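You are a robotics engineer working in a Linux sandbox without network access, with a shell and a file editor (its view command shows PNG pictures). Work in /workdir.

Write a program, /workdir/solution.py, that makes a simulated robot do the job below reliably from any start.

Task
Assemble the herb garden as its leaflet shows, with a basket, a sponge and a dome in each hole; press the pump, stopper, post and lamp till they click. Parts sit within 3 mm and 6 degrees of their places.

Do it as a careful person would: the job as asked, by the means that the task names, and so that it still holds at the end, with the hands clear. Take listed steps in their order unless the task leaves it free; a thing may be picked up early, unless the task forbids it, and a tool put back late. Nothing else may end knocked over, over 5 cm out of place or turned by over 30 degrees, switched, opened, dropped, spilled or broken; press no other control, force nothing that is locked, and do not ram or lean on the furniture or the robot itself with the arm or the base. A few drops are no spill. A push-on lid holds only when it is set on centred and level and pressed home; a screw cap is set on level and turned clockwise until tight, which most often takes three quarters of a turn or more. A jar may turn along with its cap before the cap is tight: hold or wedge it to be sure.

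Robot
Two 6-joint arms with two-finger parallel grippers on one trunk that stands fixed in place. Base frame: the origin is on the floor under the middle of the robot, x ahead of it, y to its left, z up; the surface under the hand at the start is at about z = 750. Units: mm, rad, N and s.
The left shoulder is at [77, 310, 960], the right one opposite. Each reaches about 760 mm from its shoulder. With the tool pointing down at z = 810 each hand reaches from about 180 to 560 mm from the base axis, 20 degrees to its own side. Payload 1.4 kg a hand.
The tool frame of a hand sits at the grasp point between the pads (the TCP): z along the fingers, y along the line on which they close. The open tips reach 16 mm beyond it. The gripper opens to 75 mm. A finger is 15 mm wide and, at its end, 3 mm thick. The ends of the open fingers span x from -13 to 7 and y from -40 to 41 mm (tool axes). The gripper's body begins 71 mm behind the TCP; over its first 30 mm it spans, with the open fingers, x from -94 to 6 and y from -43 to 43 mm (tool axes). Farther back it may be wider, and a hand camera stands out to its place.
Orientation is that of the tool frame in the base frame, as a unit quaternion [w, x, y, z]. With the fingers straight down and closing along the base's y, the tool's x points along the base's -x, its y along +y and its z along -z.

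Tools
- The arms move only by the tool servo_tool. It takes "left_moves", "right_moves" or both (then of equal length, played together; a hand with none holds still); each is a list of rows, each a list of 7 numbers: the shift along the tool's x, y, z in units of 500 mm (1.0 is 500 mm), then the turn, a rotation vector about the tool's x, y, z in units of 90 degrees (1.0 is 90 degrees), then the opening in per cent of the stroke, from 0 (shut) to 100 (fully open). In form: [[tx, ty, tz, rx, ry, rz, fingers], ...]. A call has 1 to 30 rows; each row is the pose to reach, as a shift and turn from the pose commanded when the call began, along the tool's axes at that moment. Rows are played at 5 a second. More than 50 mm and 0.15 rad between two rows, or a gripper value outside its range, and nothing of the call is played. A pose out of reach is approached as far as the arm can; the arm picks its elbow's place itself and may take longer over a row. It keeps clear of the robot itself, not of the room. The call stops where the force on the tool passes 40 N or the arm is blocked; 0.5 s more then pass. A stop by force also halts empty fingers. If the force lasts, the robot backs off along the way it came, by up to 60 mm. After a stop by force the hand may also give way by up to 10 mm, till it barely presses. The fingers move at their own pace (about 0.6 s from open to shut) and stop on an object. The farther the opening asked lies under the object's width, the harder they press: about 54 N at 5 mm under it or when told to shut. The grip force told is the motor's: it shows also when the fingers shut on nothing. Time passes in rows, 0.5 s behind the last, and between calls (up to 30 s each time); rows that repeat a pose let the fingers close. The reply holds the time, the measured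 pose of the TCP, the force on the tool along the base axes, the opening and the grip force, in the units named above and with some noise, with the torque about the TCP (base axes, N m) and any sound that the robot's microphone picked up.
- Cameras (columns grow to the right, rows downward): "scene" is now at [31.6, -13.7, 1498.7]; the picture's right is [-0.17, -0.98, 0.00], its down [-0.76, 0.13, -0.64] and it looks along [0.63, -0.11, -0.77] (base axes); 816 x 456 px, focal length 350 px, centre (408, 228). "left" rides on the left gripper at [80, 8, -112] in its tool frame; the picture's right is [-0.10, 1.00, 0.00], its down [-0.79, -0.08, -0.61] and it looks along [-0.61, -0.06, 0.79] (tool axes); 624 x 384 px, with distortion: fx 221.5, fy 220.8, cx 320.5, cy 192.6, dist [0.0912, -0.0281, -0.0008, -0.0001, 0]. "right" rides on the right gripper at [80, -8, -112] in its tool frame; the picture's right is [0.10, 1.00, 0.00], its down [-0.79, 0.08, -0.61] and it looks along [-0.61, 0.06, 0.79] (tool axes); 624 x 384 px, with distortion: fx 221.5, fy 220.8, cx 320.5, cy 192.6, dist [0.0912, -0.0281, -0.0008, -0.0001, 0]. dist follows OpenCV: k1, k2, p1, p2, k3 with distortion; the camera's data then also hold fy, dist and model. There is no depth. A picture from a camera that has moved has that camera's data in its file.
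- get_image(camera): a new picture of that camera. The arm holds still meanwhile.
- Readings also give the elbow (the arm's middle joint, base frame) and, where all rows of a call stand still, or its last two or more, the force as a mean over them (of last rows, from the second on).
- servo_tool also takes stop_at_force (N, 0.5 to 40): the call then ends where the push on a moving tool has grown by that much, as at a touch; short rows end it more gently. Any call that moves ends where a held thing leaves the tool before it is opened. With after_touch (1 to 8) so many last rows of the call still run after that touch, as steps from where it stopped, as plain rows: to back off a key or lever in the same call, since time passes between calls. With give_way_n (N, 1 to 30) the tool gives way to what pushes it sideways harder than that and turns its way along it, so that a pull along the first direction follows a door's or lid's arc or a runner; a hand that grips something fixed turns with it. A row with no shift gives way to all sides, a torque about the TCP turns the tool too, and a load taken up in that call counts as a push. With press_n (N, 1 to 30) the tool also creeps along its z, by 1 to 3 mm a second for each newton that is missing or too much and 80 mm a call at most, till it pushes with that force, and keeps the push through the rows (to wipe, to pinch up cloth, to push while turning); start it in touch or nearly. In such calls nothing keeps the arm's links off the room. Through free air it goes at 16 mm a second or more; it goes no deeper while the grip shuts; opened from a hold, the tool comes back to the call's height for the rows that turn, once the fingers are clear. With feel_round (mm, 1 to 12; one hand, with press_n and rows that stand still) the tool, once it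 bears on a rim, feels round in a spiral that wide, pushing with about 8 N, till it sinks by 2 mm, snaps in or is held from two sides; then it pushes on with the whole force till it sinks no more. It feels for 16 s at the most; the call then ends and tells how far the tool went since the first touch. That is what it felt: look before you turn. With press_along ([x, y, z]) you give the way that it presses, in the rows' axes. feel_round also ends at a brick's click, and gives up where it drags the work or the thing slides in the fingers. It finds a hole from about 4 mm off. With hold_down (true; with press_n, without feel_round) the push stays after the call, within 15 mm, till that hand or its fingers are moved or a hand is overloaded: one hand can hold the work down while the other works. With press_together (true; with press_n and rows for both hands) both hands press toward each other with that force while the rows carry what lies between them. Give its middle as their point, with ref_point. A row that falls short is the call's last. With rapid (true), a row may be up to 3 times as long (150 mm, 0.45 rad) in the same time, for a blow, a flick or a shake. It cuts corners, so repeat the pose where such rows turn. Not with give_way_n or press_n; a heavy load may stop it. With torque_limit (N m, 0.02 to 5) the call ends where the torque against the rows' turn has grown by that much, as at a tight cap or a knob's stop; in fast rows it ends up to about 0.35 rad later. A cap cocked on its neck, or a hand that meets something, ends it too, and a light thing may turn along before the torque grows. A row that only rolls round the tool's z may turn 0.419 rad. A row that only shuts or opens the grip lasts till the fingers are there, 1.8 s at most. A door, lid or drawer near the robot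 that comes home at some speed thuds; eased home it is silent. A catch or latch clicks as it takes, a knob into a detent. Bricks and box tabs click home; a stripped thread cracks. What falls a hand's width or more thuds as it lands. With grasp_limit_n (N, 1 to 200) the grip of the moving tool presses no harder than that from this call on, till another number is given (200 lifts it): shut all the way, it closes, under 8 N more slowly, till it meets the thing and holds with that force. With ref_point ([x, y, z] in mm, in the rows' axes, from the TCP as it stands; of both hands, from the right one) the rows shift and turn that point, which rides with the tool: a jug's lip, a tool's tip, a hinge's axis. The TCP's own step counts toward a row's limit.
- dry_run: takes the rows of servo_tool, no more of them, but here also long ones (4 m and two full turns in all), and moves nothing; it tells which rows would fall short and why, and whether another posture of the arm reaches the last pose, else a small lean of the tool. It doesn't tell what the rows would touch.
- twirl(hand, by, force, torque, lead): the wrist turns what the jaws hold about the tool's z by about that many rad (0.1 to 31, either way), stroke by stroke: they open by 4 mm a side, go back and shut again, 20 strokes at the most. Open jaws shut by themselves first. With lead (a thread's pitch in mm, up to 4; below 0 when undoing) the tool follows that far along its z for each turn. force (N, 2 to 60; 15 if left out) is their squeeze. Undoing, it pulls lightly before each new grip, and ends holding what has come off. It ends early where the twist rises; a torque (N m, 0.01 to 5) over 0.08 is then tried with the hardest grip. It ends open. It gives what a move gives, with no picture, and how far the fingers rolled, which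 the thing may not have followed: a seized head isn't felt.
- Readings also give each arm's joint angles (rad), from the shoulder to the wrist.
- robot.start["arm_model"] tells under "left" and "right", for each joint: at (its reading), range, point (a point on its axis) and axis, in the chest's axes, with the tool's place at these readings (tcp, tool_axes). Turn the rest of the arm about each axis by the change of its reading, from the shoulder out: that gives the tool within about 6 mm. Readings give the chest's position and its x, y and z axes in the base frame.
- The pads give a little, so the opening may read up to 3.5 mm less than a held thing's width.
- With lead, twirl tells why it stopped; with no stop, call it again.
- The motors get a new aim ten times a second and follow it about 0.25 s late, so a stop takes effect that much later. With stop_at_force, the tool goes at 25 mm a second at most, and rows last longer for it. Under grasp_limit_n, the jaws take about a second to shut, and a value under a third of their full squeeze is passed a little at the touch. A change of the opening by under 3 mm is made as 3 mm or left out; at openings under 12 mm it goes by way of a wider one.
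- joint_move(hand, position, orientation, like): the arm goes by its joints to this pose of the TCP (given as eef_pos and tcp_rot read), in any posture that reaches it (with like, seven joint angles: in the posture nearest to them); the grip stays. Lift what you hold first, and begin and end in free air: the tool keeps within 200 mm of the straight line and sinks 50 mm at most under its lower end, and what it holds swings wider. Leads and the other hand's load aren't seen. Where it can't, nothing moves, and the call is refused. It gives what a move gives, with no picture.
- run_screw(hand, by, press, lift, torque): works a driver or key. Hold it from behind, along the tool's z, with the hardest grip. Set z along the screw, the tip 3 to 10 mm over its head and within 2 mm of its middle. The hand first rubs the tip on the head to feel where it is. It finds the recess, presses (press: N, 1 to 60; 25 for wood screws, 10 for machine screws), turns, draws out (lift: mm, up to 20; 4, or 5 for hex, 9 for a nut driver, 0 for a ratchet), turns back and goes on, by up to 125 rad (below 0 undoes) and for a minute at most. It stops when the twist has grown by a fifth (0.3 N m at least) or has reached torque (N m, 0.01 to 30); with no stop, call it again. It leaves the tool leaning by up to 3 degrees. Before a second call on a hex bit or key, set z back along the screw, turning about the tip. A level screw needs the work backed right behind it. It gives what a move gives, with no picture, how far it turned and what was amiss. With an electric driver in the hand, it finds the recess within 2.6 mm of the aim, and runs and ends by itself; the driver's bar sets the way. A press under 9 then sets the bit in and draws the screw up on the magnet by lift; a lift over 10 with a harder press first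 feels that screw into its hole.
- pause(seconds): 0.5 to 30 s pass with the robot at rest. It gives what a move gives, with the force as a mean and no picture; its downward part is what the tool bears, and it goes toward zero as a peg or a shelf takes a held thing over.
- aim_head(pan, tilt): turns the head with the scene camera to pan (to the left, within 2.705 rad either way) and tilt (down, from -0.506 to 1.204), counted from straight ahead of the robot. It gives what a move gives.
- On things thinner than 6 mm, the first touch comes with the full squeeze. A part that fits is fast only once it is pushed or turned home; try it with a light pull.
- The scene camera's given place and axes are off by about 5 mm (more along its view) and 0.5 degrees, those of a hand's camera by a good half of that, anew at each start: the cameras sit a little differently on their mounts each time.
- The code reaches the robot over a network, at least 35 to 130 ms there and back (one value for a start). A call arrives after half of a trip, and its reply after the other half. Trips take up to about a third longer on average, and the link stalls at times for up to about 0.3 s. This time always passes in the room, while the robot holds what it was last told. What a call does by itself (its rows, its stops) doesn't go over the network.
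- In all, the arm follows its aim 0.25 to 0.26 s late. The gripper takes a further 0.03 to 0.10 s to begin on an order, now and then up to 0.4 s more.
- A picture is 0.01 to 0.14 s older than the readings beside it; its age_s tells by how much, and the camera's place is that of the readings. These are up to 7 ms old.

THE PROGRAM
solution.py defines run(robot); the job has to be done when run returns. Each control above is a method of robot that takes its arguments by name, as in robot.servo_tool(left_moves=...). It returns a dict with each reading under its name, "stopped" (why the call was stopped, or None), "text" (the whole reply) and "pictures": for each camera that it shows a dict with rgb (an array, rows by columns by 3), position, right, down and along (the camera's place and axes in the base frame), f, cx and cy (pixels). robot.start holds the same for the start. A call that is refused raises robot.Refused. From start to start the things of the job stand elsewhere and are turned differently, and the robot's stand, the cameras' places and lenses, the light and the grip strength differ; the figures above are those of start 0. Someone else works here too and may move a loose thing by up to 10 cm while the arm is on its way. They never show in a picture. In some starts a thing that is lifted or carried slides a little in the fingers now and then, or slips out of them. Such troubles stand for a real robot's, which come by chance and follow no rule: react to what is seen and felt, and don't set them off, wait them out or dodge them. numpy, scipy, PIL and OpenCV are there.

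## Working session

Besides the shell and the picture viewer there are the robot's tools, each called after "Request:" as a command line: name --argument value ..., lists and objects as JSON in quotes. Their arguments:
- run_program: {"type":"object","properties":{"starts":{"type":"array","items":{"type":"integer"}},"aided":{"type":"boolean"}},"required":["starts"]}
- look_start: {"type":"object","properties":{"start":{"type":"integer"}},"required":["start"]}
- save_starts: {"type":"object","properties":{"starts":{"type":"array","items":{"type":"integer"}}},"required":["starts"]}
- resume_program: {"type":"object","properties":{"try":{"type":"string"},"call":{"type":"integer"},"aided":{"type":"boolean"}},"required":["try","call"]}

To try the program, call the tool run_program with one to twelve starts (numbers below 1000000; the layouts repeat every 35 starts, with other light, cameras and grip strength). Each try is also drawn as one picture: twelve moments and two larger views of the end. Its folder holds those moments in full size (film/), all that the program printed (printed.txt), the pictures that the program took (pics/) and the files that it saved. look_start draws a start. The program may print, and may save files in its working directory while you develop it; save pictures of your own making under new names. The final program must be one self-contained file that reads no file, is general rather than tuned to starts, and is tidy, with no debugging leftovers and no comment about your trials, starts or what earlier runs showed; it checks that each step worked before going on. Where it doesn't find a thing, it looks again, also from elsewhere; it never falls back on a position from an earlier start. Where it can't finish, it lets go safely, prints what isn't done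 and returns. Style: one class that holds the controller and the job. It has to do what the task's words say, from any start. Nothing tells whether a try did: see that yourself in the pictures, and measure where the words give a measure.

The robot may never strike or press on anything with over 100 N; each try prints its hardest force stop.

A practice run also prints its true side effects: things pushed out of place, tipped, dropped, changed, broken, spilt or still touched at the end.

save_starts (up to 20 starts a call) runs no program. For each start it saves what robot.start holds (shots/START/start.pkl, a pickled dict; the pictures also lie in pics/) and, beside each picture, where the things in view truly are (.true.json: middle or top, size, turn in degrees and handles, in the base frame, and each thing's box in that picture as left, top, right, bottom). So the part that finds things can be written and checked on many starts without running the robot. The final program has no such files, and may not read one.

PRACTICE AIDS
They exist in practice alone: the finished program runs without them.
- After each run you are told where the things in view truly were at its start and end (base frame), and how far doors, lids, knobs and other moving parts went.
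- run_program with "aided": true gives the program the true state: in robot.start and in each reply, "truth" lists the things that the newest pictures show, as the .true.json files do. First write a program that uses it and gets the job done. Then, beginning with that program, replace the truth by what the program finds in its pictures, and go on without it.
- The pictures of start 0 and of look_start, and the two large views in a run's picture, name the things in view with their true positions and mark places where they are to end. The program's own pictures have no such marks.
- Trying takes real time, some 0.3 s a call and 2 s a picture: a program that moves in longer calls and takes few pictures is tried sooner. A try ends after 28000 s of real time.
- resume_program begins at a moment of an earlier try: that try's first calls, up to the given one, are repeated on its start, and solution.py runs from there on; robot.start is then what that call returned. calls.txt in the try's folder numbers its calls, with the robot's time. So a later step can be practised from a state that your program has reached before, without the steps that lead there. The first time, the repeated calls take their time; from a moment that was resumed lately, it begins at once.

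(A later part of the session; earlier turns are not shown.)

```bash
cd /workdir; cat src/e_see.py
```

```text
# -------------------------------------------------------------------------------- the job

# Spreads of a part's pose: shifts in mm and turns in rad, in its own frame.
STANDING = np.array([.35, .35, .001, 1e-5, 1e-5, .004])  # from one picture to the next
UNSURE = np.array([8, 8, .01, 1e-4, 1e-4, .12])
SEATED = np.array([.05, .05, .05, 1e-4, 1e-4, 1e-4])
FREE = np.array([4, 4, 4, .1, .1, .1])
# Those of a held part, at the pinch: y runs from finger to finger and z upward.
GRIPPED = np.array([1.2, .4, 1.2, .008, .02, .01])
CREEPING = np.array([.1, .05, .7, .001, .008, .002])  # from one picture to the next
SLIPPED = np.array([.7, .2, 5, .004, .01, .004])
KNOCKED = np.array([.8, .2, 5, .004, .12, .004])
HEAD_ERROR = np.array([5, 5, 7, .009, .009, .009])
GROPING = [(0, 0), (0, 0), *circle(1.8, 0)[::9, :2]]
DARK = ('basket', 'sponge', 'pump')
WORKSPACE = (420, -150), (250, 520)  # middle and extent
PLAY = np.array([3, 3, 3, .003, .004, .004, .006, .006, .006])  # of an arm's foot and joints


class HerbGarden:
    """Controls both arms and assembles the herb garden.

    One filter holds the errors of the three cameras and the poses of all things. Each of them
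    has a slot in doubt, their common covariance.
    """

    def __init__(self, robot):
        self.robot, self.reading, self.doubt = robot, robot.start, np.zeros((0, 0))
        self.head = Record(name='scene', held=None, gains=[], state=np.zeros(6), slot=self.new_slot(covariance(HEAD_ERROR)))
        self.arms = self.left, self.right = self.new_arm('left', -1), self.new_arm('right', 1)
        self.kit = [Record(kind=name, shape=RACKED.get(name, kind.shape), material=kind.material, core=kind.core,
                           T=None, holder=None, match=None, last_seen=None, mistaken=[],
                           drift=covariance(STANDING), slot=self.new_slot(covariance(UNSURE)))
                    for name, kind in KINDS.items() for _ in range(kind.count)]
        self.tank = next(thing for thing in self.kit if thing.kind == 'tank')
        self.last_arm = self.last_moved = self.right
        self.clicks, self.placed, self.trouble = 0, None, None

    def new_slot(self, doubt):
        self.doubt = block_diag(self.doubt, doubt)
        return slice(len(self.doubt) - len(doubt), len(self.doubt))

    def forget(self, thing, doubt):
        """Marks a thing's pose as known only within this covariance."""
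        self.doubt[thing.slot], self.doubt[:, thing.slot] = 0, 0
        self.doubt[thing.slot, thing.slot] = doubt

    def new_arm(self, name, sign):
        """An arm's state is what its readings miss: joint offsets, a shift of its foot, and joint play."""
        arm = Record(name=name, sign=sign, state=np.zeros(15), mount=MOUNTS[name], mount_looks=0, gains=[], held=None,
                     mount_weight=np.diag([1 / 3] * 3 + [1 / .004] * 3) ** 2, grip=75.0, hold=0,
                     pinch=None, slip=SLIPPED, plan=None)
        arm.command = self.read_pose(arm)
        arm.last_seen = backward(sign, arm.command)
        tip = jacobian(sign, backward(sign, pose((400, -200 * sign, 830)) @ tool(0, 0)))[:3] / 7
        offsets = np.eye(6) / .05 ** 2 + tip.T @ tip
        arm.slot = self.new_slot(block_diag(np.linalg.inv(offsets), np.diag(PLAY ** 2)))
        return arm

    # ---------------------------------------------------------------- where everything is

    def read_pose(self, arm):
        w, x, y, z = self.reading[arm.name + '_tcp_rot']
        return pose(self.reading[arm.name + '_eef_pos'], Rotation.from_quat([x, y, z, w]).as_matrix())

    def opening(self, arm):
        return self.reading[arm.name + '_opening']

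    @staticmethod
    def fading(arm, q):
        """The share of the joint play last seen that still holds at these joint angles."""
        return np.exp(-(np.linalg.norm(q - arm.last_seen) / .9) ** 2)

    def true_pose(self, arm, q, state=None):
        state = arm.state if state is None else state
        play = self.fading(arm, q) * state[6:]
        return pose(play[:3]) @ forward(arm.sign, q + state[:6] + play[3:])

    def joints_for(self, arm, T):
        """The joint readings at which the tool truly stands at T."""
        play = self.fading(arm, backward(arm.sign, T) - arm.state[:6]) * arm.state[6:]
        return backward(arm.sign, pose(-play[:3]) @ T) - arm.state[:6] - play[3:]

    def joints(self, arm):
        return backward(arm.sign, self.read_pose(arm))

    def hand(self, arm):
        return self.true_pose(arm, self.joints(arm))

    def where(self, thing):
        """A thing's pose is kept relative to its holder: a hand, the tank or nothing."""
        if thing.holder is None:
            return thing.T
        return (self.hand(thing.holder) if self.is_held(thing) else self.where(thing.holder)) @ thing.T

    def is_held(self, thing):
        return among(thing.holder, self.arms)

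    def other(self, arm):
        return self.left if arm is self.right else self.right

    @property
    def things(self):
        """The things of the kit whose places are known."""
        return [thing for thing in self.kit if thing.T is not None and (thing.holder is not self.tank or self.tank.T is not None)]

    def missing(self, kind):
        return [thing for thing in self.kit if thing.kind == kind and thing.T is None]

    def loosen(self, thing, T):
        """Notes that a thing is on its own at about this pose, or at an unknown one."""
        if self.is_held(thing):
            thing.holder.held = None
        thing.last_seen, thing.T, thing.holder = self.where(thing), T, None
        if T is not None:
            self.forget(thing, covariance(UNSURE if lean(T) < 2 else FREE, level(T)))
            thing.drift = covariance(STANDING, level(T))

    def all(self, kind):
        return [thing for thing in self.things if thing.kind == kind]

    def loose(self, kind):
        return [thing for thing in self.all(kind) if thing.holder is None]

    def floor(self, places, tanks=()):
        """Height of the table or tray under each place, or of the floor or deck of a given tank."""
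        height = np.full(np.shape(places)[:-1], TABLE)
        floors = [(tray.T, (140, 160), TRAY_FLOOR) for tray in self.all('tray')]
        floors += [(tank.T, (116, 63), 6 if tank.shape is TANK else 74) for tank in tanks]
        for T, extent, z in floors:
            local = (np.asarray(places)[..., :2] - T[:2, 3]) @ T[:2, :2]
            height = np.where((np.abs(local) < extent).all(-1), TABLE + z, height)
        return height

    # ----------------------------------------------------------------------------- seeing

    def eye_pose(self, view, state):
        if view.eye is self.head:
            return view.told @ from_twist(state)
        return self.true_pose(view.eye, view.q, state) @ view.eye.mount

    def in_view(self, view, thing):
        """A thing's pose in the camera's frame."""
        if thing.holder is view.eye:
            return inv(view.eye.mount) @ thing.T
        return inv(view.T) @ self.where(thing)

    def covers(self, view):
        """All that may hide something in this view, as (thing or None, shape, pose in the camera's frame)."""
        found = [(thing, thing.shape, self.in_view(view, thing)) for thing in self.things if thing.shape.hulls]
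        for arm in self.arms:
            T, body = (inv(arm.mount), PALM) if arm is view.eye else (inv(view.T) @ self.hand(arm), HAND)
            found += [(None, body, T), *[(None, FINGERS[side], T @ shift(y=side * self.opening(arm) / 2)) for side in FINGERS]]
        return found

    @staticmethod
    def trace(view, thing, T, covers):
        """Outline of a thing at T, less what the covers hide."""
        def apart(shape, place):
            ranges = np.linalg.norm([T[:3, 3], place[:3, 3]], axis=1)
            halves = np.arcsin(np.minimum(np.array([thing.shape.radius, shape.radius]) / ranges, 1))
            return np.arccos(np.clip(T[:3, 3] @ place[:3, 3] / ranges.prod(), -1, 1)) > halves.sum()
        near = [(shape, place) for other, shape, place in covers
                if other is None or other is not thing and not apart(shape, place)]
        return outline(view, thing.shape, T, near)

    def snap(self, eye):
        """Takes a picture and places its camera by what is known so far."""
        picture = self.robot.get_image(camera=eye.name)['pictures'][eye.name]
        gains = balance(picture) if len(eye.gains) < 3 else None
        if gains is not None:
            eye.gains.append(gains)
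        view = read_picture(picture, np.mean(eye.gains, 0) if eye.gains else 1)
        view.eye = eye
        for arm in self.arms:
            if arm.held is not None and arm is not eye:
                self.age(arm, self.joints(arm))
        if eye is not self.head:
            view.q, view.opening = backward(eye.sign, view.told @ inv(MOUNTS[eye.name])), self.opening(eye)
            self.age(eye, view.q)
            if eye.held is None and view.opening > 50 and eye.mount_looks < 6:
                self.match_fingers(view)
        view.T = self.eye_pose(view, eye.state)
        return view

    def age(self, arm, q):
        """Lets what is known of an arm's play fade, now that it has moved on to these joint angles."""
        kept = np.r_[np.ones(6), np.full(9, self.fading(arm, q))]
        stirred = min(.15, .01 + 10 * np.linalg.norm(q - arm.last_seen))
        arm.state, arm.last_seen = arm.state * kept, q
        self.doubt[arm.slot] *= kept[:, None]
        self.doubt[:, arm.slot] *= kept
        self.doubt[arm.slot, arm.slot] += np.diag(np.r_[np.full(6, 1e-7), PLAY ** 2 * (1 + stirred - kept[6:] ** 2)])

    def match_fingers(self, view):
        """Finds where the camera really sits on the hand from the open fingers in its picture."""
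        arm, mount = view.eye, view.eye.mount
        for reach in (12, 9, 6, 4, 3, 2) if arm.mount_looks < 2 else (3, 2):
            rows = []
            for side, finger in FINGERS.items():
                T = inv(mount) @ shift(y=side * view.opening / 2)
                line = outline(view, finger, T)
                rows.append(np.c_[slopes(view, line, T)[1], np.transpose(find_edges(view, line, reach))][line.pixels[:, 1] < 250])
            slope, offset, weight = np.split(np.vstack(rows), (6, 7), 1)
            step, total = robust_step(slope, offset[:, 0], weight[:, 0], reach, arm.mount_weight, to_twist(inv(arm.mount) @ mount))
            mount = mount @ from_twist(step)
        arm.mount, arm.mount_weight, arm.mount_looks = mount, total / (3 if arm.mount_looks < 2 else 1), arm.mount_looks + 1

    def sweep(self, view, things, doubt, pivot, count):
        """The twist about a pivot in the camera's frame, within the doubt, that best lays these things on the picture."""
        covers = self.covers(view)
        placed = [(thing, self.in_view(view, thing)) for thing in things]
        lines = [(self.trace(view, thing, T, covers), T) for thing, T in placed]
        points = np.vstack([np.zeros((0, 3))] + [apply(inv(pivot) @ T, line.points) for line, T in lines])
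        if len(points) < 20:
            return np.zeros(6)
        some = np.linspace(0, len(points) - 1, min(250, len(points))).astype(int)
        line = Record(normals=np.vstack([line.normals for line, _ in lines])[some],
                      material=np.concatenate([line.material for line, _ in lines])[some])
        root, random, best = np.linalg.cholesky(doubt), np.random.default_rng(0), np.zeros((1, 6))
        for count, width, gap in ((count, 1.3, 3), (600, .4, 2.5), (400, .15, 2)):
            tries = np.vstack([best, best[np.arange(count) % len(best)] + width * random.normal(size=(count, 6))])
            moves = tries @ root.T
            moved = points[some] @ Rotation.from_rotvec(-moves[:, 3:]).as_matrix() + moves[:, None, :3]
            scores = agreement(view, line, project(view, apply(pivot, moved)), gap) * (1 - .004 * (tries ** 2).sum(1))
            best = tries[np.argsort(-scores)[:10]]
        return root @ best[0]

    def measure(self, view, thing, covers, reach):
        """Slopes, offsets and weights of a thing's edges; sets its match from 0 to 1, or None if it is unseen."""
        T = self.in_view(view, thing)
        line, thing.match = self.trace(view, thing, T, covers), None
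        if len(line.points) < 10:
            return None
        offset, weight = find_edges(view, line, reach)
        trust = trusted(weight * EDGE_WEIGHT, offset, reach) + 1e-9
        swelling = (1 - (1 + EDGE_BIAS ** 2 * trust.sum()) ** -.5) * trust / trust.sum()
        own, camera, offset = [rows - swelling @ rows for rows in (*slopes(view, line, T), offset)]
        thing.match = np.mean(weight * np.exp(-(offset / (.75 * reach)) ** 2))
        return Record(thing=thing, line=line, own=own, camera=camera, offset=offset, weight=weight * EDGE_WEIGHT)

    def match_one(self, view, thing, doubt, reaches=(4, 3, 2, 2)):
        """Moves one thing alone until its outline lies on the picture's edges."""
        before = thing.T
        for reach in reaches:
            edges = self.measure(view, thing, self.covers(view), reach)
            if edges is not None:
                step, _ = robust_step(edges.own, edges.offset, edges.weight, reach, np.linalg.inv(doubt),
                                      to_twist(inv(before) @ thing.T))
                thing.T = thing.T @ from_twist(step)

    def sweep_eye(self, view, things):
        """The change of the camera's state, within its doubt, that best lays these things on the picture."""
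        eye = view.eye
        slope, doubt = derivative(lambda state: self.eye_pose(view, state), eye.state), self.doubt[eye.slot, eye.slot]
        spread = slope @ doubt @ slope.T
        twist = self.sweep(view, things, spread, np.eye(4), 8000 if np.trace(spread[3:, 3:]) > .001 else 1500)
        return doubt @ slope.T @ np.linalg.solve(spread, to_twist(inv(from_twist(twist))))

    def filter_rows(self, view, edges, eye_moves):
        """How a thing's edges move with each entry of the filter, their offsets and their weights."""
        thing, holder, own = edges.thing, edges.thing.holder, edges.own
        slope = np.zeros((len(own), len(self.doubt)))
        slope[:, thing.slot] = own
        if holder is not view.eye:
            slope[:, view.eye.slot] = edges.camera @ eye_moves
            if holder is self.tank:
                slope[:, holder.slot] = own @ derivative(lambda twist: from_twist(twist) @ thing.T, np.zeros(6))
            elif holder is not None:
                q = self.joints(holder)
                slope[:, holder.slot] = own @ derivative(lambda state: self.true_pose(holder, q, state) @ thing.T, holder.state)
        return slope, edges.offset, edges.weight * (thing.match > .25)

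    def match(self, view, things):
        """Moves the camera and the things until their outlines lie on the picture's edges. Tells whether they do."""
        eye, eyes, known = view.eye, [self.head, *self.arms], self.things
        poses, states, prior = [thing.T for thing in known], [other.state for other in eyes], np.linalg.inv(self.doubt)
        fixed, drift = [thing for thing in things if not self.is_held(thing)], np.zeros(len(prior))

        def move():
            for thing, T in zip(known, poses):
                thing.T = T @ from_twist(drift[thing.slot])
            for other, state in zip(eyes, states):
                other.state = state + drift[other.slot]
            view.T = self.eye_pose(view, eye.state)
        drift[eye.slot] = self.sweep_eye(view, fixed)
        for reach in (7, 5, 4, 3, 3, 2, 2):
            move()
            covers, eye_moves = self.covers(view), derivative(lambda state: self.eye_pose(view, state), eye.state)
            seen = [edges for thing in things for edges in [self.measure(view, thing, covers, reach)] if edges]
            if seen:
                rows = [self.filter_rows(view, edges, eye_moves) for edges in seen]
                step, total = robust_step(*map(np.concatenate, zip(*rows)), reach, prior, drift)
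                drift += step
        fitting = sum(len(edges.offset) for edges in seen if edges.thing.match > .4 and among(edges.thing, fixed))
        placed = fitting >= 60 if fixed else bool(seen)
        if placed:
            self.doubt = np.linalg.inv(total)
        drift *= placed
        move()
        return placed

    def refit(self, view, thing, spread, frame):
        """Tries poses round a thing's supposed one, spread in a frame on it. Tells whether one fits clearly better."""
        def shown():
            return len(self.trace(view, thing, self.in_view(view, thing), self.covers(view)).points) + 1
        before, score, count = thing.T, self.likeness(view, thing), shown()
        twist = self.sweep(view, [thing], covariance(spread), self.in_view(view, thing) @ frame, 2500)
        thing.T = before @ frame @ from_twist(twist) @ inv(frame)
        self.match_one(view, thing, covariance(spread, frame))
        surprise = np.linalg.norm(to_twist(inv(before @ frame) @ thing.T @ frame) / spread)
        if self.likeness(view, thing) * min(1, shown() / count) ** .5 > max(score + .07 + .02 * surprise, .3):
            return True
        thing.T = before
        return False

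    def look(self, eye):
        """Takes a picture and corrects all that is known by it."""
        view, load = self.snap(eye), eye.held
        for thing in self.things:
            self.doubt[thing.slot, thing.slot] += thing.drift
        if load is not None and self.refit(view, load, eye.slip, eye.pinch):
            self.forget(load, covariance(GRIPPED, eye.pinch))
        eye.slip = SLIPPED
        if not self.match(view, self.things) and load is not None:
            self.match(view, [load])
        return view

    # ---------------------------------------------------------------------------- finding

    @staticmethod
    def core(thing):
        radius, height = thing.core
        return np.vstack([circle(radius, height)[::3], circle(radius / 2, height)[::6]])

    def search(self, view, thing, centre, extent):
        """Likely standing poses of a thing within the extent round a place, as (score, pose)."""
        back, big = inv(view.T), thing.core[0] > 30
        pitch = np.linalg.norm(view.T[:3, 3] - [*centre[:2], TABLE]) / view.focal[0] * (3 if big else 1.3)
        axes = [np.arange(c - e, c + e, pitch) for c, e in zip(centre, np.broadcast_to(extent, 2))]
        places = np.stack(np.meshgrid(*axes), -1).reshape(-1, 2)
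        places = np.c_[places, np.full(len(places), TABLE) if thing.kind in ('tray', 'tank') else self.floor(places, self.all('tank'))]
        colour = filling(view, thing.material, project(view, apply(back, places[:, None] + self.core(thing))))
        likely = colour > max(.15, .45 * colour.max())
        places, colour, found = places[likely], colour[likely], []
        tiles = places[:, :2] // (200 if big else 80)
        for tile in np.unique(tiles, axis=0):
            here = np.flatnonzero((tiles == tile).all(1))
            for yaw in range(0, KINDS[thing.kind].repeat or 1, 3 if big or thing.kind == 'lamp' else 10):
                line = outline(view, thing.shape, back @ pose(places[here].mean(0)) @ spin(yaw))
                if len(line.points) < 12:
                    continue
                some = np.linspace(0, len(line.points) - 1, min(70, len(line.points))).astype(int)
                pixels = project(view, apply(back, places[here, None] + apply(spin(yaw), line.points[some])))
                line = Record(normals=line.normals[some], material=line.material[some])
                scores = colour[here] * agreement(view, line, pixels, 2.5 if big else 1.5)
                found += [(scores[i], pose(places[here[i]]) @ spin(yaw)) for i in np.argsort(-scores)[:3 if big else 40]]
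        return found

    def likeness(self, view, thing):
        """How well a thing's edges and colour fit the picture where it is thought to be, from 0 to 1."""
        covers = self.covers(view)
        edges = self.measure(view, thing, covers, 2)
        if edges is None:
            return 0
        core = apply(self.in_view(view, thing), self.core(thing))
        for other, shape, place in covers:
            if other is not thing:
                core = core[~hidden(apply(inv(place), core), inv(place)[:3, 3], shape.hulls, 0)]
        pixels = project(view, core)
        pixels = pixels[in_picture(view, pixels)]
        colour = filling(view, thing.material, pixels) if len(pixels) > 3 else .6
        return (thing.match * agreement(view, edges.line, edges.line.pixels[None], 1.5)[0] * colour) ** (1 / 3)

    def is_taken(self, thing, T):
        """Whether the thing would stand within another one at T."""
        if thing.kind == 'tray':
            return any(distance(T, other.T) < 270 for other in self.all('tray') if other is not thing)
        radius, height = thing.core
        points = apply(T, np.vstack([circle(radius, z)[::6] for z in (height / 2, height)] + [[0, 0, height / 2]]))
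        return any(clearance(apply(inv(self.where(other)), points), other.shape.hulls) < 0 for other in self.things
                   if not among(thing, (other, other.holder)) and distance(T, self.where(other)) < 200)

    def find(self, view, thing, candidates):
        """Puts a missing thing at the best of the candidate poses, if one fits. Tells whether one did."""
        tried, best = [], (.45, None)
        for _, T in sorted(candidates, key=first, reverse=True):
            if any(distance(T, other) < 15 and abs(wrap(heading(T) - heading(other))) < 25 for other in tried):
                continue
            mistaken = view.eye is self.head and any(distance(T, other) < 15 for other in thing.mistaken)
            if not mistaken and not self.is_taken(thing, T):
                tried.append(T)
                thing.T = T
                self.match_one(view, thing, covariance(UNSURE, level(T)))
                best = max(best, (self.likeness(view, thing), thing.T), key=first)
            if len(tried) == 5:
                break
        thing.match, thing.T = best
        if thing.T is not None:
            self.loosen(thing, thing.T)
        return thing.T is not None

    def discover(self, view, kinds, areas=None):
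        """Looks in a view for the missing things of these kinds; in the areas (middle, extent), else where they belong."""
        for kind in kinds:
            usual = [WORKSPACE] if kind in ('tray', 'tank') else [(tray.T[:2, 3], 145) for tray in self.all('tray')]
            missing = self.missing(kind)
            candidates = missing and [entry for area in areas or usual for entry in self.search(view, missing[0], *area)]
            for thing in missing:
                if not self.find(view, thing, candidates):
                    break
```

```bash
cd /workdir/dev; cat s.py p.sh v.py x_dev.py x_1.py build.py; python3 s.py 019 'SETBACK|ASTRAY' 140 60
```

```text
import sys,glob,re
pat=sys.argv[2] if len(sys.argv)>2 else r'REFIT|ASTRAY|SETBACK|STOP|NO PLAN|Traceback|Error|REACH|thud|pop'
w=int(sys.argv[3]) if len(sys.argv)>3 else 110
for d in sorted(glob.glob('/workdir/runs/'+sys.argv[1]+'*')):
    L=[l.rstrip() for l in open(d+'/dev.txt')]; print('==',d.split('/')[-1],'snaps',sum('HEARD' in l and 'snap' in l for l in L),'hovers',sum(' hover ' in l for l in L))
    out=[re.sub(r' +',' ',l)[:w] for l in L if re.search(pat,l)]
    prev=None
    for l in out[:int(sys.argv[4]) if len(sys.argv)>4 else 30]:
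        if l!=prev: print(l)
        prev=l
#!/bin/bash
awk -v a=$2 -v b=$3 '{n=$1+0; if(n>0)c=n} c>=a&&c<=b' /workdir/runs/$1*/dev.txt | grep -vE "${4:-zzzz}" | sed 's/  */ /g' | cut -c1-${5:-140} | head -70
import sys,cv2,zoom,glob
run=glob.glob('/workdir/runs/'+sys.argv[1]+'*')[0]; ims=[]; sc=.75
for a in sys.argv[2:]:
    if a[0]=='x': sc=float(a[1:]); continue
    n,_,box=a.partition(':'); im=cv2.imread('%s/v%03d.jpg'%(run,int(n)))
    if box: x0,y0,x1,y1=map(int,box.split(',')); im=im[y0:y1,x0:x1]
    im=cv2.resize(im,None,fx=sc,fy=sc,interpolation=cv2.INTER_AREA if sc<1 else cv2.INTER_CUBIC); cv2.putText(im,n,(5,20),0,.7,(0,255,0),2); ims.append(im)
zoom.pack(ims,1900)
import pickle,time,os,traceback,re,copy
np.set_printoptions(suppress=True,linewidth=170,precision=1)
class Rec:
    def __init__(s,r): s.r=r; s.start=r.start; s.log=[]; s.looks=[]; s.Refused=r.Refused; s.truth=r.start.get('truth')
    def __getattr__(s,n):
        def f(**k):
            o=getattr(s.r,n)(**k); c=dict(o)
            if o.get('truth'): s.truth=o['truth']
            c['pictures']={a:{**p,'rgb':cv2.imencode('.png',p['rgb'])[1]} for a,p in (o.get('pictures') or {}).items()}
            s.log.append((n,k,c)); return o
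        return f
def overlay(g,v,sc=2):
    im=cv2.resize(np.clip(v.rgb,0,255).astype(np.uint8)[:,:,::-1],None,fx=sc,fy=sc,interpolation=cv2.INTER_CUBIC); im=(255*(im/255.)**.8).astype(np.uint8); cov=g.covers(v)
    for t in g.things:
        l=g.trace(v,t,g.in_view(v,t),cov)
        for u in l.pixels: cv2.circle(im,tuple(np.round(((u+.5)*sc-.5)*8).astype(int)),6,(0,0,255),-1,cv2.LINE_AA,3)
        if len(l.pixels): cv2.putText(im,'%s%.2f'%(t.kind[:2],t.match or 0),tuple((l.pixels.mean(0)*sc).astype(int)),0,.4,(0,255,255),1)
    return im
CENTRE=dict(tank=(0,15,48.5),pump=(0,0,21),deck=(0,0,13.5),stopper=(0,0,10),basket=(0,0,24),sponge=(0,0,27.5),dome=(0,0,18),post=(0,0,91),lamp=(0,-46.3,14))
LOG=open('dev.txt','w')
def say(*a): print(*a,file=LOG,flush=True)
def tw(x): return '[%5.1f %5.1f %5.1f | %4.1f %4.1f %4.1f]'%(*x[:3],*np.degrees(x[3:]))
class Dev(HerbGarden):
    def n(s): return len(s.robot.log)+getattr(s,'base',0)
    def note(s,what,arm=None,goal=None,point=PINCH):
        if arm is None: return say('%3d %s'%(s.n(),what))
        r=s.reading; snd=[r.get('heard','')]
        say('%3d %-10s'%(s.n(),what),arm.name[0],tw(s.miss(arm,goal,point)),'F',np.array(r[arm.name+'_force']),'op %.1f'%s.opening(arm),r['stopped'] or '',*snd,s.err(arm.held))
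    def true(s,t):
        c=apply(s.where(t),CENTRE[t.kind]); m=[np.array(x['centre']) for x in s.robot.truth or [] if t.kind==x['name'].split()[-1] or t.kind=='lamp' and 'lamp' in x['name'] and 'post' not in x['name']]
        return min([c-x for x in m],key=np.linalg.norm) if m else None
    def err(s,t):
        if t is None or not s.robot.truth or t is s.tank: return ''
        a,b=s.true(t),s.true(s.tank)
        return '' if a is None or b is None else 'ERR %s'%(a-b)
    def astray(s,v,t):
        r=super().astray(v,t); say('    true seat-part',s.err(t)); return r
    def send(s,arm,joints,grip=None,**o):
        try: super().send(arm,joints,grip,**o)
        finally:
            if s.reading.get('heard'): say('%3d HEARD'%s.n(),repr(s.reading['heard']))
            if s.reading['stopped']: say('%3d STOP'%s.n(),s.reading['stopped'])
            if 'of reach' in s.reading['text']: say('%3d REACH'%s.n(),s.reading['text'].split('of reach')[1][30:150].replace('\n',' '))
    def refit(s,v,t,sp,fr):
        b=t.T; l=s.likeness(v,t); ok=super().refit(v,t,sp,fr)
        if ok: say('%3d REFIT'%s.n(),t.kind,'%.2f -> %.2f'%(l,s.likeness(v,t)),tw(to_twist(inv(b@fr)@t.T@fr)))
        return ok
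    def find(s,v,t,c):
        ok=super().find(v,t,c); say('%3d  find'%s.n(),t.kind,('%.2f %s %.0f/%.0f'%(t.match,t.T[:3,3],heading(t.T),lean(t.T))) if ok else 'none'); return ok
    def discover(s,v,kinds,areas=None):
        t=time.time(); super().discover(v,kinds,areas); cv2.imwrite('v%03d.jpg'%(s.n()+1000),overlay(s,v),[1,85]); say('    discover %.1fs'%(time.time()-t))
    def match(s,v,things):
        held=v.eye.held or s.last_arm.held; b=held and s.where(held); h0=v.T; bt=held and held.T; ok=super().match(v,things)
        cv2.imwrite('v%03d.jpg'%s.n(),overlay(s,v),[1,85])
        s.robot.looks.append(Record(n=len(s.robot.log),eye=v.eye.name,T=v.T,ok=ok,mount=getattr(v.eye,'mount',None),opening=getattr(v,'opening',0),q=getattr(v,'q',None),gains=np.mean(v.eye.gains,0),
            things=[Record(i=i,kind=t.kind,ep=getattr(t,'ep',0),T=s.in_view(v,t),match=t.match,held=t.holder is v.eye,seated=t.holder is s.tank and t.holder is not None,plain=t.shape is KINDS[t.kind].shape) for i,t in enumerate(s.kit) if among(t,s.things)]))
        d=np.r_[v.T[:3,3]-h0[:3,3],to_twist(v.T@inv(h0))[3:]]
        say('%3d  look'%s.n(),v.eye.name[0],'' if ok else 'FAILED',tw(d),('held %s %.2f w%s'%(tw(to_twist(inv(PINCH)@held.T@inv(bt)@PINCH)),held.match or 0,(s.where(held)-b)[:3,3])) if held else '',
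            ' '.join('%s%02d'%(t.kind[:2],100*t.match) for t in s.things if t.match is not None and (t.match<.45 or t.kind=='tank' or t.holder is not None)))
        return ok
    def forget(s,t,d): t.ep=getattr(t,'ep',0)+1; super().forget(t,d)
    def plan(s,thing,target):
        t=time.time(); p=super().plan(thing,target)
        if p: 
            A=s.where(thing)@p.grasp; B=target@p.turn@p.grasp
            say('%3d PLAN'%s.n(),thing.kind,p.arm.name,'at',s.where(thing)[:3,3],'to',target[:3,3],'yaw %.0f -> %.0f tilt %.0f %.0f'%(wrap(heading(A)+180),wrap(heading(B)+180),180-lean(A),180-lean(B)),'%.1fs'%(time.time()-t))
        else: say('NO PLAN',thing.kind)
        return p
    def fit(s,kind,base,seats):
        s.todo=(kind,len(seats)); s.free=seats; s.save(kind); super().fit(kind,base,seats)
    def plan_press(s,t):
        a,T=super().plan_press(t); A=s.where(t)@T; say('%3d PRESS'%s.n(),t.kind,a.name,'yaw %.0f tilt %.0f'%(wrap(heading(A)+180),180-lean(A))); return a,T
    def save(s,name):
        r=s.robot; s.robot=None; d=dict(s.__dict__); d.pop('survey',0); s.robot=r; d['base']=s.n(); pickle.dump(d,open('state_%d_%s.pkl'%(s.n(),name),'wb'))
    def load(s,f):
        r=s.robot; s.__dict__.update(pickle.load(open(f,'rb'))); s.robot=r; s.reading={**s.reading,**r.start}
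        for t in s.kit:
            k=KINDS[t.kind]; near=[x for x in (k.shape,RACKED.get(t.kind),COVERED_TANK if t.kind=='tank' else None) if x is not None]
            t.shape=min(near,key=lambda x:abs(len(x.edges)-len(t.shape.edges))+100*abs(len(x.hulls)-len(t.shape.hulls)))
        i=[k for k,_,_ in STEPS].index(s.todo[0]); STEPS[:]=[(STEPS[i][0],STEPS[i][1],s.free)]+STEPS[i+1:]; s.survey=lambda:None
    def __getstate__(s): return s.__dict__
def run(robot):
    r=Rec(robot); g=Dev(r)
    try: job(g)
    except Exception: traceback.print_exc(file=LOG); traceback.print_exc()
    LOG.flush(); pickle.dump((robot.start,r.log),open('log.pkl','wb')); pickle.dump(r.looks,open('looks.pkl','wb'))
def job(g):
    g.assemble()
    g.overview()
import glob,sys
s=''.join(open(f).read() for f in sorted(glob.glob('/workdir/src/[a-y]_*.py')))
if len(sys.argv)>1: s+='\n'+''.join(open('/workdir/dev/'+f).read() for f in sys.argv[1:])
else: s+=open('/workdir/src/z_run.py').read()
compile(s,'solution.py','exec'); open('/workdir/solution.py','w').write(s); print(s.count('\n'),'lines')
== 019_start117 snaps 4 hovers 19
294 SETBACK the dome is not where it was
== 019_start118 snaps 4 hovers 23
 57 SETBACK the deck is not where it was
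217 SETBACK the sponge slipped out of the fingers
== 019_start119 snaps 4 hovers 29
248 SETBACK the fingers missed the sponge
== 019_start120 snaps 4 hovers 20
== 019_start121 snaps 4 hovers 20
375 SETBACK the lamp is not where it was
== 019_start122 snaps 1 hovers 1
 51 SETBACK no deck can be taken to its seat
 54 SETBACK no deck can be taken to its seat
 56 SETBACK no deck can be taken to its seat
 58 SETBACK no deck can be taken to its seat
 60 SETBACK no deck can be taken to its seat
== 019_start123 snaps 4 hovers 19
== 019_start124 snaps 4 hovers 19
== 019_start125 snaps 4 hovers 21
 35 SETBACK the pump slipped out of the fingers
268 SETBACK the dome slipped out of the fingers
342 SETBACK the post is not where it was
== 019_start126 snaps 3 hovers 19
 71 SETBACK the stopper is not where it was
366 SETBACK the tank is not where it was
411 SETBACK a tank is nowhere to be seen
456 SETBACK a tank is nowhere to be seen
501 SETBACK a tank is nowhere to be seen
546 SETBACK a tank is nowhere to be seen
559 SETBACK row 1 steps farther than a row can; nothing moved
563 SETBACK stopped in row 5 (right hand): the held thing left the tool; the commanded pose is now the measured one
== 019_start127 snaps 4 hovers 19
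280 SETBACK the dome is not where it was
== 019_start128 snaps 4 hovers 23
245 SETBACK the fingers missed the sponge
```

```bash
cd /workdir/dev; ./p.sh 019_start126 340 375 zzz 170
```

```text
345 look r [ 4.8 0.4 4.6 | 0.2 -1.0 -0.1] held [ 0.1 0.0 -0.1 | 0.0 0.1 -0.0] 0.28 w[7.6 0.9 7.2] po27
346 look l [ -1.4 -0.2 0.3 | -0.0 -0.1 -0.0] held [ 0.1 -0.0 -0.0 | 0.0 0.0 -0.0] 0.05 w[-0.2 -0.1 -0. ] ta49 de84 po05 st30 do56 do69 do49 do63
347 look s [ -0.4 -0.1 -0.2 | 0.0 -0.0 0.0] held [ -0.1 0.0 0.0 | -0.0 -0.0 0.0] 0.00 w[ 0.4 0. -0. ] ta74 de89 la37 po00 st63 do59 do67 do78
347 hover r [ 21.4 -2.9 15.3 | -0.5 -3.8 -0.4] F [-0.8 -6.5 20.7] op 26.2 ERR [ 8.8 -0.5 26.6]
348 HEARD 'snap'
353 look r [ -1.0 -0.7 -5.9 | -0.1 0.5 -0.2] held [ 0.0 -0.0 -0.0 | 0.0 0.0 -0.0] 0.13 w[-2.6 -1.5 -6.9] ta38 po13 do28
354 look l [ 1.9 -0.6 -0.0 | 0.0 0.0 0.1] held [ 0.3 0.0 0.3 | -0.0 -1.0 -0.0] 0.62 w[ 1.9 0.3 -0.5] ta75 de81 po61 st88 do52 do74 do37 do20
355 look s [ 0.3 -0.1 0.3 | 0.0 0.0 -0.0] held [ 0.1 -0.0 -0.1 | 0.0 0.1 -0.0] 0.03 w[-0.7 0. 0. ] tr44 ta73 de94 la30 po02 st94 do58 do49 do47
355 hover r [ -0.4 -1.2 -12.8 | 0.2 0.5 -0.4] F [ 9.1 -4.2 13.4] op 26.2 ERR [-0.2 -1.5 17.7]
356 in 12 r [ 1.7 0.0 17.7 | 0.5 -0.6 -0.2] F [10.5 -7.3 16.2] op 26.2 ERR [ 0.2 -0.8 17.1]
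357 in 3 r [ 1.9 -0.7 15.1 | 0.4 -1.3 -0.3] F [ 6.7 -11. 21.6] op 26.2 ERR [-0.7 -1.3 14.5]
359 look r [ 0.9 0.1 -1.2 | -0.1 -0.1 -0.1] held [ 0.1 -0.0 -0.2 | 0.0 0.2 -0.0] 0.11 w[ 0.6 -0.3 -1. ] ta66 po11 do30
365 look r [ -0.8 1.2 -2.2 | -0.0 0.3 0.3] held [ 0.0 -0.0 -0.0 | 0.0 -0.0 0.0] 0.17 w[-1.8 1.8 -2.7] ta02 po16 do08 do07
366 look l [ -0.2 -0.0 -0.2 | 0.0 0.0 -0.0] held [ 0.1 0.0 0.5 | -0.0 -1.1 -0.0] 0.34 w[ 3.3 0.2 -0.7] ta05 po34 st14 do11 do13 do16 do07
366 confirm tank 0.13
366 find tank none
 discover 1.1s
366 SETBACK the tank is not where it was
370 look s [ 0.2 -0.1 0.2 | 0.0 0.0 0.0] held [ -0.0 0.0 -0.0 | 0.0 0.0 0.0] 0.02 w[0. 0. 0.] tr07 la09 po01
370 find tank none
 discover 1.0s
372 look l FAILED [ 0.0 0.0 0.0 | 0.0 0.0 0.0] tr06 la12 po25
372 find tank none
 discover 0.3s
374 look l [ 0.7 -2.8 0.4 | -0.3 -0.2 -0.1] tr02 la17
374 find tank none
 discover 0.0s
```

```bash
cd /workdir/dev; ./p.sh 019_start118 205 235 zzz 150; echo; ./p.sh 019_start125 28 48 zzz 150; echo;  ./p.sh 019_start125 260 280 zzz 150
```

```text
206 look l [ 0.3 0.3 0.3 | -0.0 -0.0 0.1] held [ -0.1 -0.0 0.2 | -0.0 0.0 0.0] 0.60 w[0.5 0.2 0.2] ta92 de82 st90 ba71 ba75 ba86 ba78 sp60
206 hover l [ 1.3 0.3 0.8 | 0.0 -0.1 0.0] F [-0.6 0.2 -0.5] op 23.2 ERR [ 1.2 -0.1 -1.6]
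207 in 36 l [ 0.4 -0.9 37.2 | -0.3 -0.2 -0.1] F [ 3.2 -3.3 2.1] op 23.2 ERR [ 0.3 -0.1 -1.2]
208 in 10 l [ 0.6 0.1 10.3 | -0.2 -0.2 0.1] F [-1.2 1.2 1. ] op 23.2 ERR [ 1.5 -0.2 -1. ]
212 look l [ -0.5 -0.4 -0.4 | 0.0 -0.0 -0.1] ta84 de73 st94 ba69 ba90 ba79 sp80
212 REFIT sponge 0.62 -> 0.73 [ -3.2 -0.8 4.9 | 2.2 0.5 -3.7]
212 seated sponge 0.62 -> 0.73 [-3.2 -0.8 4.9] [ 2.2 0.5 -3.7]
 true seat-part ERR [ 0.6 0. -1.3]
212 PLAN sponge left at [431.6 196.5 774. ] to [251.2 -54.3 789.7] yaw -16 -> -60 tilt 12 12 0.1s
214 look l [ 0.9 2.5 1.7 | -0.4 -0.3 -0.0] 
214 confirm sponge 0.67
215 down l [ -0.2 -0.2 -1.0 | 0.1 -0.1 0.2] F [-2.1 2. 1.2] op 47.0 
217 STOP stopped in row 5 (left hand): the held thing left the tool; the commanded pose is now the measured one
217 SETBACK the sponge slipped out of the fingers
221 look l [ 0.1 -0.3 1.2 | -0.1 -0.2 0.0] ta70 de23 ba79 sp87
221 find sponge 0.65 [431.4 195.4 774. ] -0/0
 discover 0.2s
221 PLAN sponge left at [431.4 195.4 774. ] to [251.3 -54. 789.7] yaw -15 -> -60 tilt 12 12 0.0s
223 look l [ -0.4 0.3 -0.7 | -0.0 0.0 -0.0] 
223 confirm sponge 0.57
224 down l [ 1.2 -1.0 0.9 | -0.1 -0.2 0.1] F [ 0.2 -0.1 1.3] op 47.0 
227 look l [ -0.0 -0.1 -0.1 | -0.0 0.0 0.0] held [ -0.3 -0.0 0.3 | -0.1 -0.5 0.0] 0.81 w[ 0.6 -0.2 -0.4] sp80
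229 REFIT sponge 0.43 -> 0.67 [ 1.1 -0.1 -4.7 | -0.2 -2.2 0.2]
229 look l [ -1.5 -1.3 -1.2 | 0.4 0.1 -0.1] held [ 0.2 -0.1 -0.1 | -0.0 -0.4 0.0] 0.72 w[-1.9 -0.6 -1.8] ta81 de65 st94 ba84 ba76 ba81 ba75 sp72 sp78
231 look l [ 0.3 0.1 -0.4 | 0.0 -0.0 0.1] held [ 0.1 -0.0 -0.2 | -0.0 -0.4 0.0] 0.64 w[ 0.6 0.1 -0.3] ta83 de49 st95 ba84 ba72 ba78 sp63 sp85
231 hover l [ 1.5 0.8 -2.2 | 0.0 -0.3 -0.1] F [ 1.5 -3.2 -0.2] op 23.2 ERR [ 2.4 -0.6 -2.5]
232 in 36 l [ -0.4 0.7 37.0 | -0.1 -0.2 0.2] F [0.6 0.6 2.1] op 23.2 ERR [ 1.5 -0.7 -3.4]
233 in 10 l [ -0.1 0.3 11.8 | -0.1 -0.1 0.0] F [-0.1 -1. 1.7] op 23.2 ERR [ 1.8 -1.1 -3.5]

 29 look l [ -1.0 -0.1 -0.9 | -0.3 -0.3 0.2] ta74
 29 confirm pump 0.64
 31 down l [ 0.1 0.9 -2.1 | 0.1 0.2 0.1] F [-0.4 -1.3 1.6] op 62.1 
 34 look l [ -0.0 -0.1 -0.5 | -0.1 -0.1 0.1] held [ 0.3 0.0 0.1 | 0.0 -0.2 0.0] 0.42 w[ 0. -0.2 -0.5] ta74 pu41
 35 STOP stopped in row 5 (left hand): the held thing left the tool; the commanded pose is now the measured one
 35 SETBACK the pump slipped out of the fingers
 39 look l [ 0.4 -1.6 -1.2 | 0.2 -0.0 0.1] ta82
 39 find pump 0.67 [270.6 141.5 774. ] 91/0
 discover 2.6s
 39 PLAN pump left at [270.6 141.5 774. ] to [280.3 -73.1 756. ] yaw 1 -> -1 tilt 0 0 0.0s
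 41 look l [ -1.0 -0.0 0.9 | -0.3 -0.1 0.0] ta75
 41 confirm pump 0.64
 42 down l [ 0.3 1.2 -1.0 | 0.1 0.1 0.2] F [-0.7 -0.7 2.4] op 61.8 
 45 look l [ 0.0 -0.3 -0.3 | -0.1 -0.1 -0.0] held [ 0.5 0.0 0.3 | -0.0 -0.3 0.0] 0.42 w[-0.2 -0.4 -0.5] ta75 pu41
 47 look l [ 4.0 0.6 -2.5 | 0.5 0.3 0.1] held [ 0.3 0.0 -0.5 | -0.0 -0.0 0.1] 0.60 w[ 3.1 2. -2.5] ta70 sp40 pu59

263 look l [ -0.5 -0.3 -0.8 | 0.0 0.0 -0.1] ta71 de77 st90 ba47 ba68 sp82 sp79
263 seated sponge 0.65 -> 0.65 [0. 0. 0.] [0. 0. 0.]
 true seat-part ERR [ 0.7 1.3 -0.9]
263 PLAN dome left at [351.7 321.9 774. ] to [309.9 -4.8 823.6] yaw 1 -> -46 tilt 0 0 0.0s
265 look l [ 1.4 -2.7 3.5 | -0.3 -0.3 0.2] 
265 confirm dome 0.89
266 down l [ 1.0 0.6 0.3 | -0.2 -0.1 -0.2] F [ 0.9 -1. 1.3] op 66.6 
268 SETBACK the dome slipped out of the fingers
272 look s [ 0.5 0.9 0.2 | -0.0 0.0 -0.0] ta91 de96 st96 ba74 ba65 ba70 ba71 sp86 sp82 sp81 sp83
272 find dome 0.84 [354.8 323.1 774. ] -0/0
 discover 0.5s
272 PLAN dome left at [354.8 323.1 774. ] to [310. -5.3 823.6] yaw -0 -> -46 tilt 0 0 0.0s
274 look l [ -0.4 1.7 -0.1 | 0.0 -0.0 -0.0] 
274 confirm dome 0.79
275 down l [ 0.7 -1.2 0.4 | -0.1 -0.2 -0.1] F [0.5 2.1 2.4] op 66.6 
278 REFIT dome 0.50 -> 0.87 [ -1.3 0.0 6.3 | -0.2 -0.0 0.2]
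278 look l [ 0.8 2.7 -0.7 | 0.1 -0.1 0.0] held [ 0.1 -0.0 -0.3 | 0.0 0.1 0.0] 0.84 w[ 0.9 2.9 -0.3] tr28 do84
280 look l [ -0.0 0.2 -0.4 | 0.5 -0.1 0.4] held [ 0.2 0.0 -0.2 | 0.0 0.1 0.0] 0.95 w[ 0.4 1.7 -0.7] ta86 de81 st94 do95 ba83 ba85 ba83 sp61 sp84
```

```bash
cd /workdir/dev; ./p.sh 019_start126 328 347 zzz 170; ls /workdir/runs/019_start126*/ | grep -E 'v3[345]'; python3 v.py 019_start126 340 345 346 353 354 x0.5
```

```text
329 look r [ -0.3 -0.2 1.7 | 0.0 -0.1 -0.1] held [ -0.0 0.0 -0.0 | 0.0 0.0 0.0] 0.23 w[-0.1 -0.4 1.8] ta50 po23
330 look l [ 1.6 1.9 1.2 | -0.0 -0.2 0.3] held [ 0.8 -0.0 -0.3 | 0.0 0.7 -0.1] 0.64 w[-2.9 -0.2 -0.3] ta80 de87 po63 st92 do49 do74 do46 do57
331 look s [ 0.5 0.1 0.1 | -0.0 0.0 -0.0] held [ 0.0 -0.0 -0.0 | 0.0 0.0 0.0] 0.00 w[-0.5 -0.6 -0.1] ta79 de96 po00 st94 do64 do69 do66 do82
337 look r [ 0.9 -0.7 3.4 | -0.0 -0.3 -0.1] held [ 0.1 -0.0 0.1 | -0.0 0.1 -0.0] 0.21 w[ 1.6 -1.1 4.1] po20
338 look l [ -1.1 0.4 -0.5 | -0.0 -0.1 -0.0] held [ 0.1 -0.0 -0.0 | 0.0 0.0 -0.0] 0.05 w[-0.3 0. 0. ] ta49 de40 po05 st29 do36 do55 do38 do28
339 look s [ -0.3 -0.2 -0.1 | 0.0 -0.0 0.0] held [ -0.0 0.0 0.0 | -0.0 -0.0 0.0] 0.00 w[ 0.3 0. -0.1] ta57 de84 la38 po00 st36 do67 do72 do70
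339 hover r [ 20.7 -4.3 16.5 | -0.5 -4.0 -0.8] F [-0.3 -3. 15.6] op 26.2 ERR [ 8.9 -0. 27.8]
345 look r [ 4.8 0.4 4.6 | 0.2 -1.0 -0.1] held [ 0.1 0.0 -0.1 | 0.0 0.1 -0.0] 0.28 w[7.6 0.9 7.2] po27
346 look l [ -1.4 -0.2 0.3 | -0.0 -0.1 -0.0] held [ 0.1 -0.0 -0.0 | 0.0 0.0 -0.0] 0.05 w[-0.2 -0.1 -0. ] ta49 de84 po05 st30 do56 do69 do49 do63
347 look s [ -0.4 -0.1 -0.2 | 0.0 -0.0 0.0] held [ -0.1 0.0 0.0 | -0.0 -0.0 0.0] 0.00 w[ 0.4 0. -0. ] ta74 de89 la37 po00 st63 do59 do67 do78
347 hover r [ 21.4 -2.9 15.3 | -0.5 -3.8 -0.4] F [-0.8 -6.5 20.7] op 26.2 ERR [ 8.8 -0.5 26.6]
v330.jpg
v331.jpg
v337.jpg
v338.jpg
v339.jpg
v345.jpg
v346.jpg
v347.jpg
v353.jpg
v354.jpg
v355.jpg
v359.jpg[ WARN:0@0.008] global loadsave.cpp:275 findDecoder imread_('/workdir/runs/019_start126/v340.jpg'): can't open/read file: check file path/integrity
Traceback (most recent call last):
  File "/workdir/dev/v.py", line 7, in <module>
    im=cv2.resize(im,None,fx=sc,fy=sc,interpolation=cv2.INTER_AREA if sc<1 else cv2.INTER_CUBIC); cv2.putText(im,n,(5,20),0,.7,(0,255,0),2); ims.append(im)
cv2.error: OpenCV(4.12.0) /io/opencv/modules/imgproc/src/resize.cpp:4208: error: (-215:Assertion failed) !ssize.empty() in function 'resize'
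```

```bash
cd /workdir/dev; ./p.sh 019_start126 312 329 zzz 170; python3 v.py 019_start126 329 330 337 338 353 354 x0.5
```

```text
313 look l [ 0.1 0.2 -0.2 | 0.0 -0.0 0.0] held [ 0.0 0.0 0.0 | 0.0 -0.1 0.0] 0.78 w[ 0.2 0.4 -0.3] ta89 st97 do60 do78 do85
313 hover l [ 0.3 -0.0 -1.9 | 0.0 -0.1 0.1] F [ 0.2 0.3 -0.3] op 47.1 ERR [-0.3 -0.1 0.5]
314 in 1 l [ 0.1 0.4 2.0 | -0.3 -0.1 0.0] F [-1.8 1.7 1.8] op 47.1 ERR [-0.5 0.4 -0.6]
318 look l [ -1.1 -1.1 -0.3 | 0.1 0.1 -0.1] ta81 de62 st95 do53 do92 do88
318 seated dome 0.86 -> 0.86 [-0. -0. 0.] [0. 0. 0.]
 true seat-part ERR [-1. 0.3 0.4]
318 PLAN post right at [ 551.2 -415.9 774. ] to [ 415.2 -171.3 825. ] yaw 0 -> 0 tilt 30 30 0.0s
321 look r [ -2.4 0.8 2.0 | 0.3 0.2 -0.1] 
321 confirm post 0.69
323 down r [ -0.6 -0.7 -2.5 | -0.2 0.3 -0.2] F [-1.5 -1.3 1.2] op 46.7 
326 look r [ -0.7 -0.3 -0.6 | 0.0 0.0 -0.0] held [ 0.3 0.0 -0.2 | 0.1 0.2 -0.0] 0.79 w[-1.5 -0.4 -0.6] po79
329 look r [ -0.3 -0.2 1.7 | 0.0 -0.1 -0.1] held [ -0.0 0.0 -0.0 | 0.0 0.0 0.0] 0.23 w[-0.1 -0.4 1.8] ta50 po23
```

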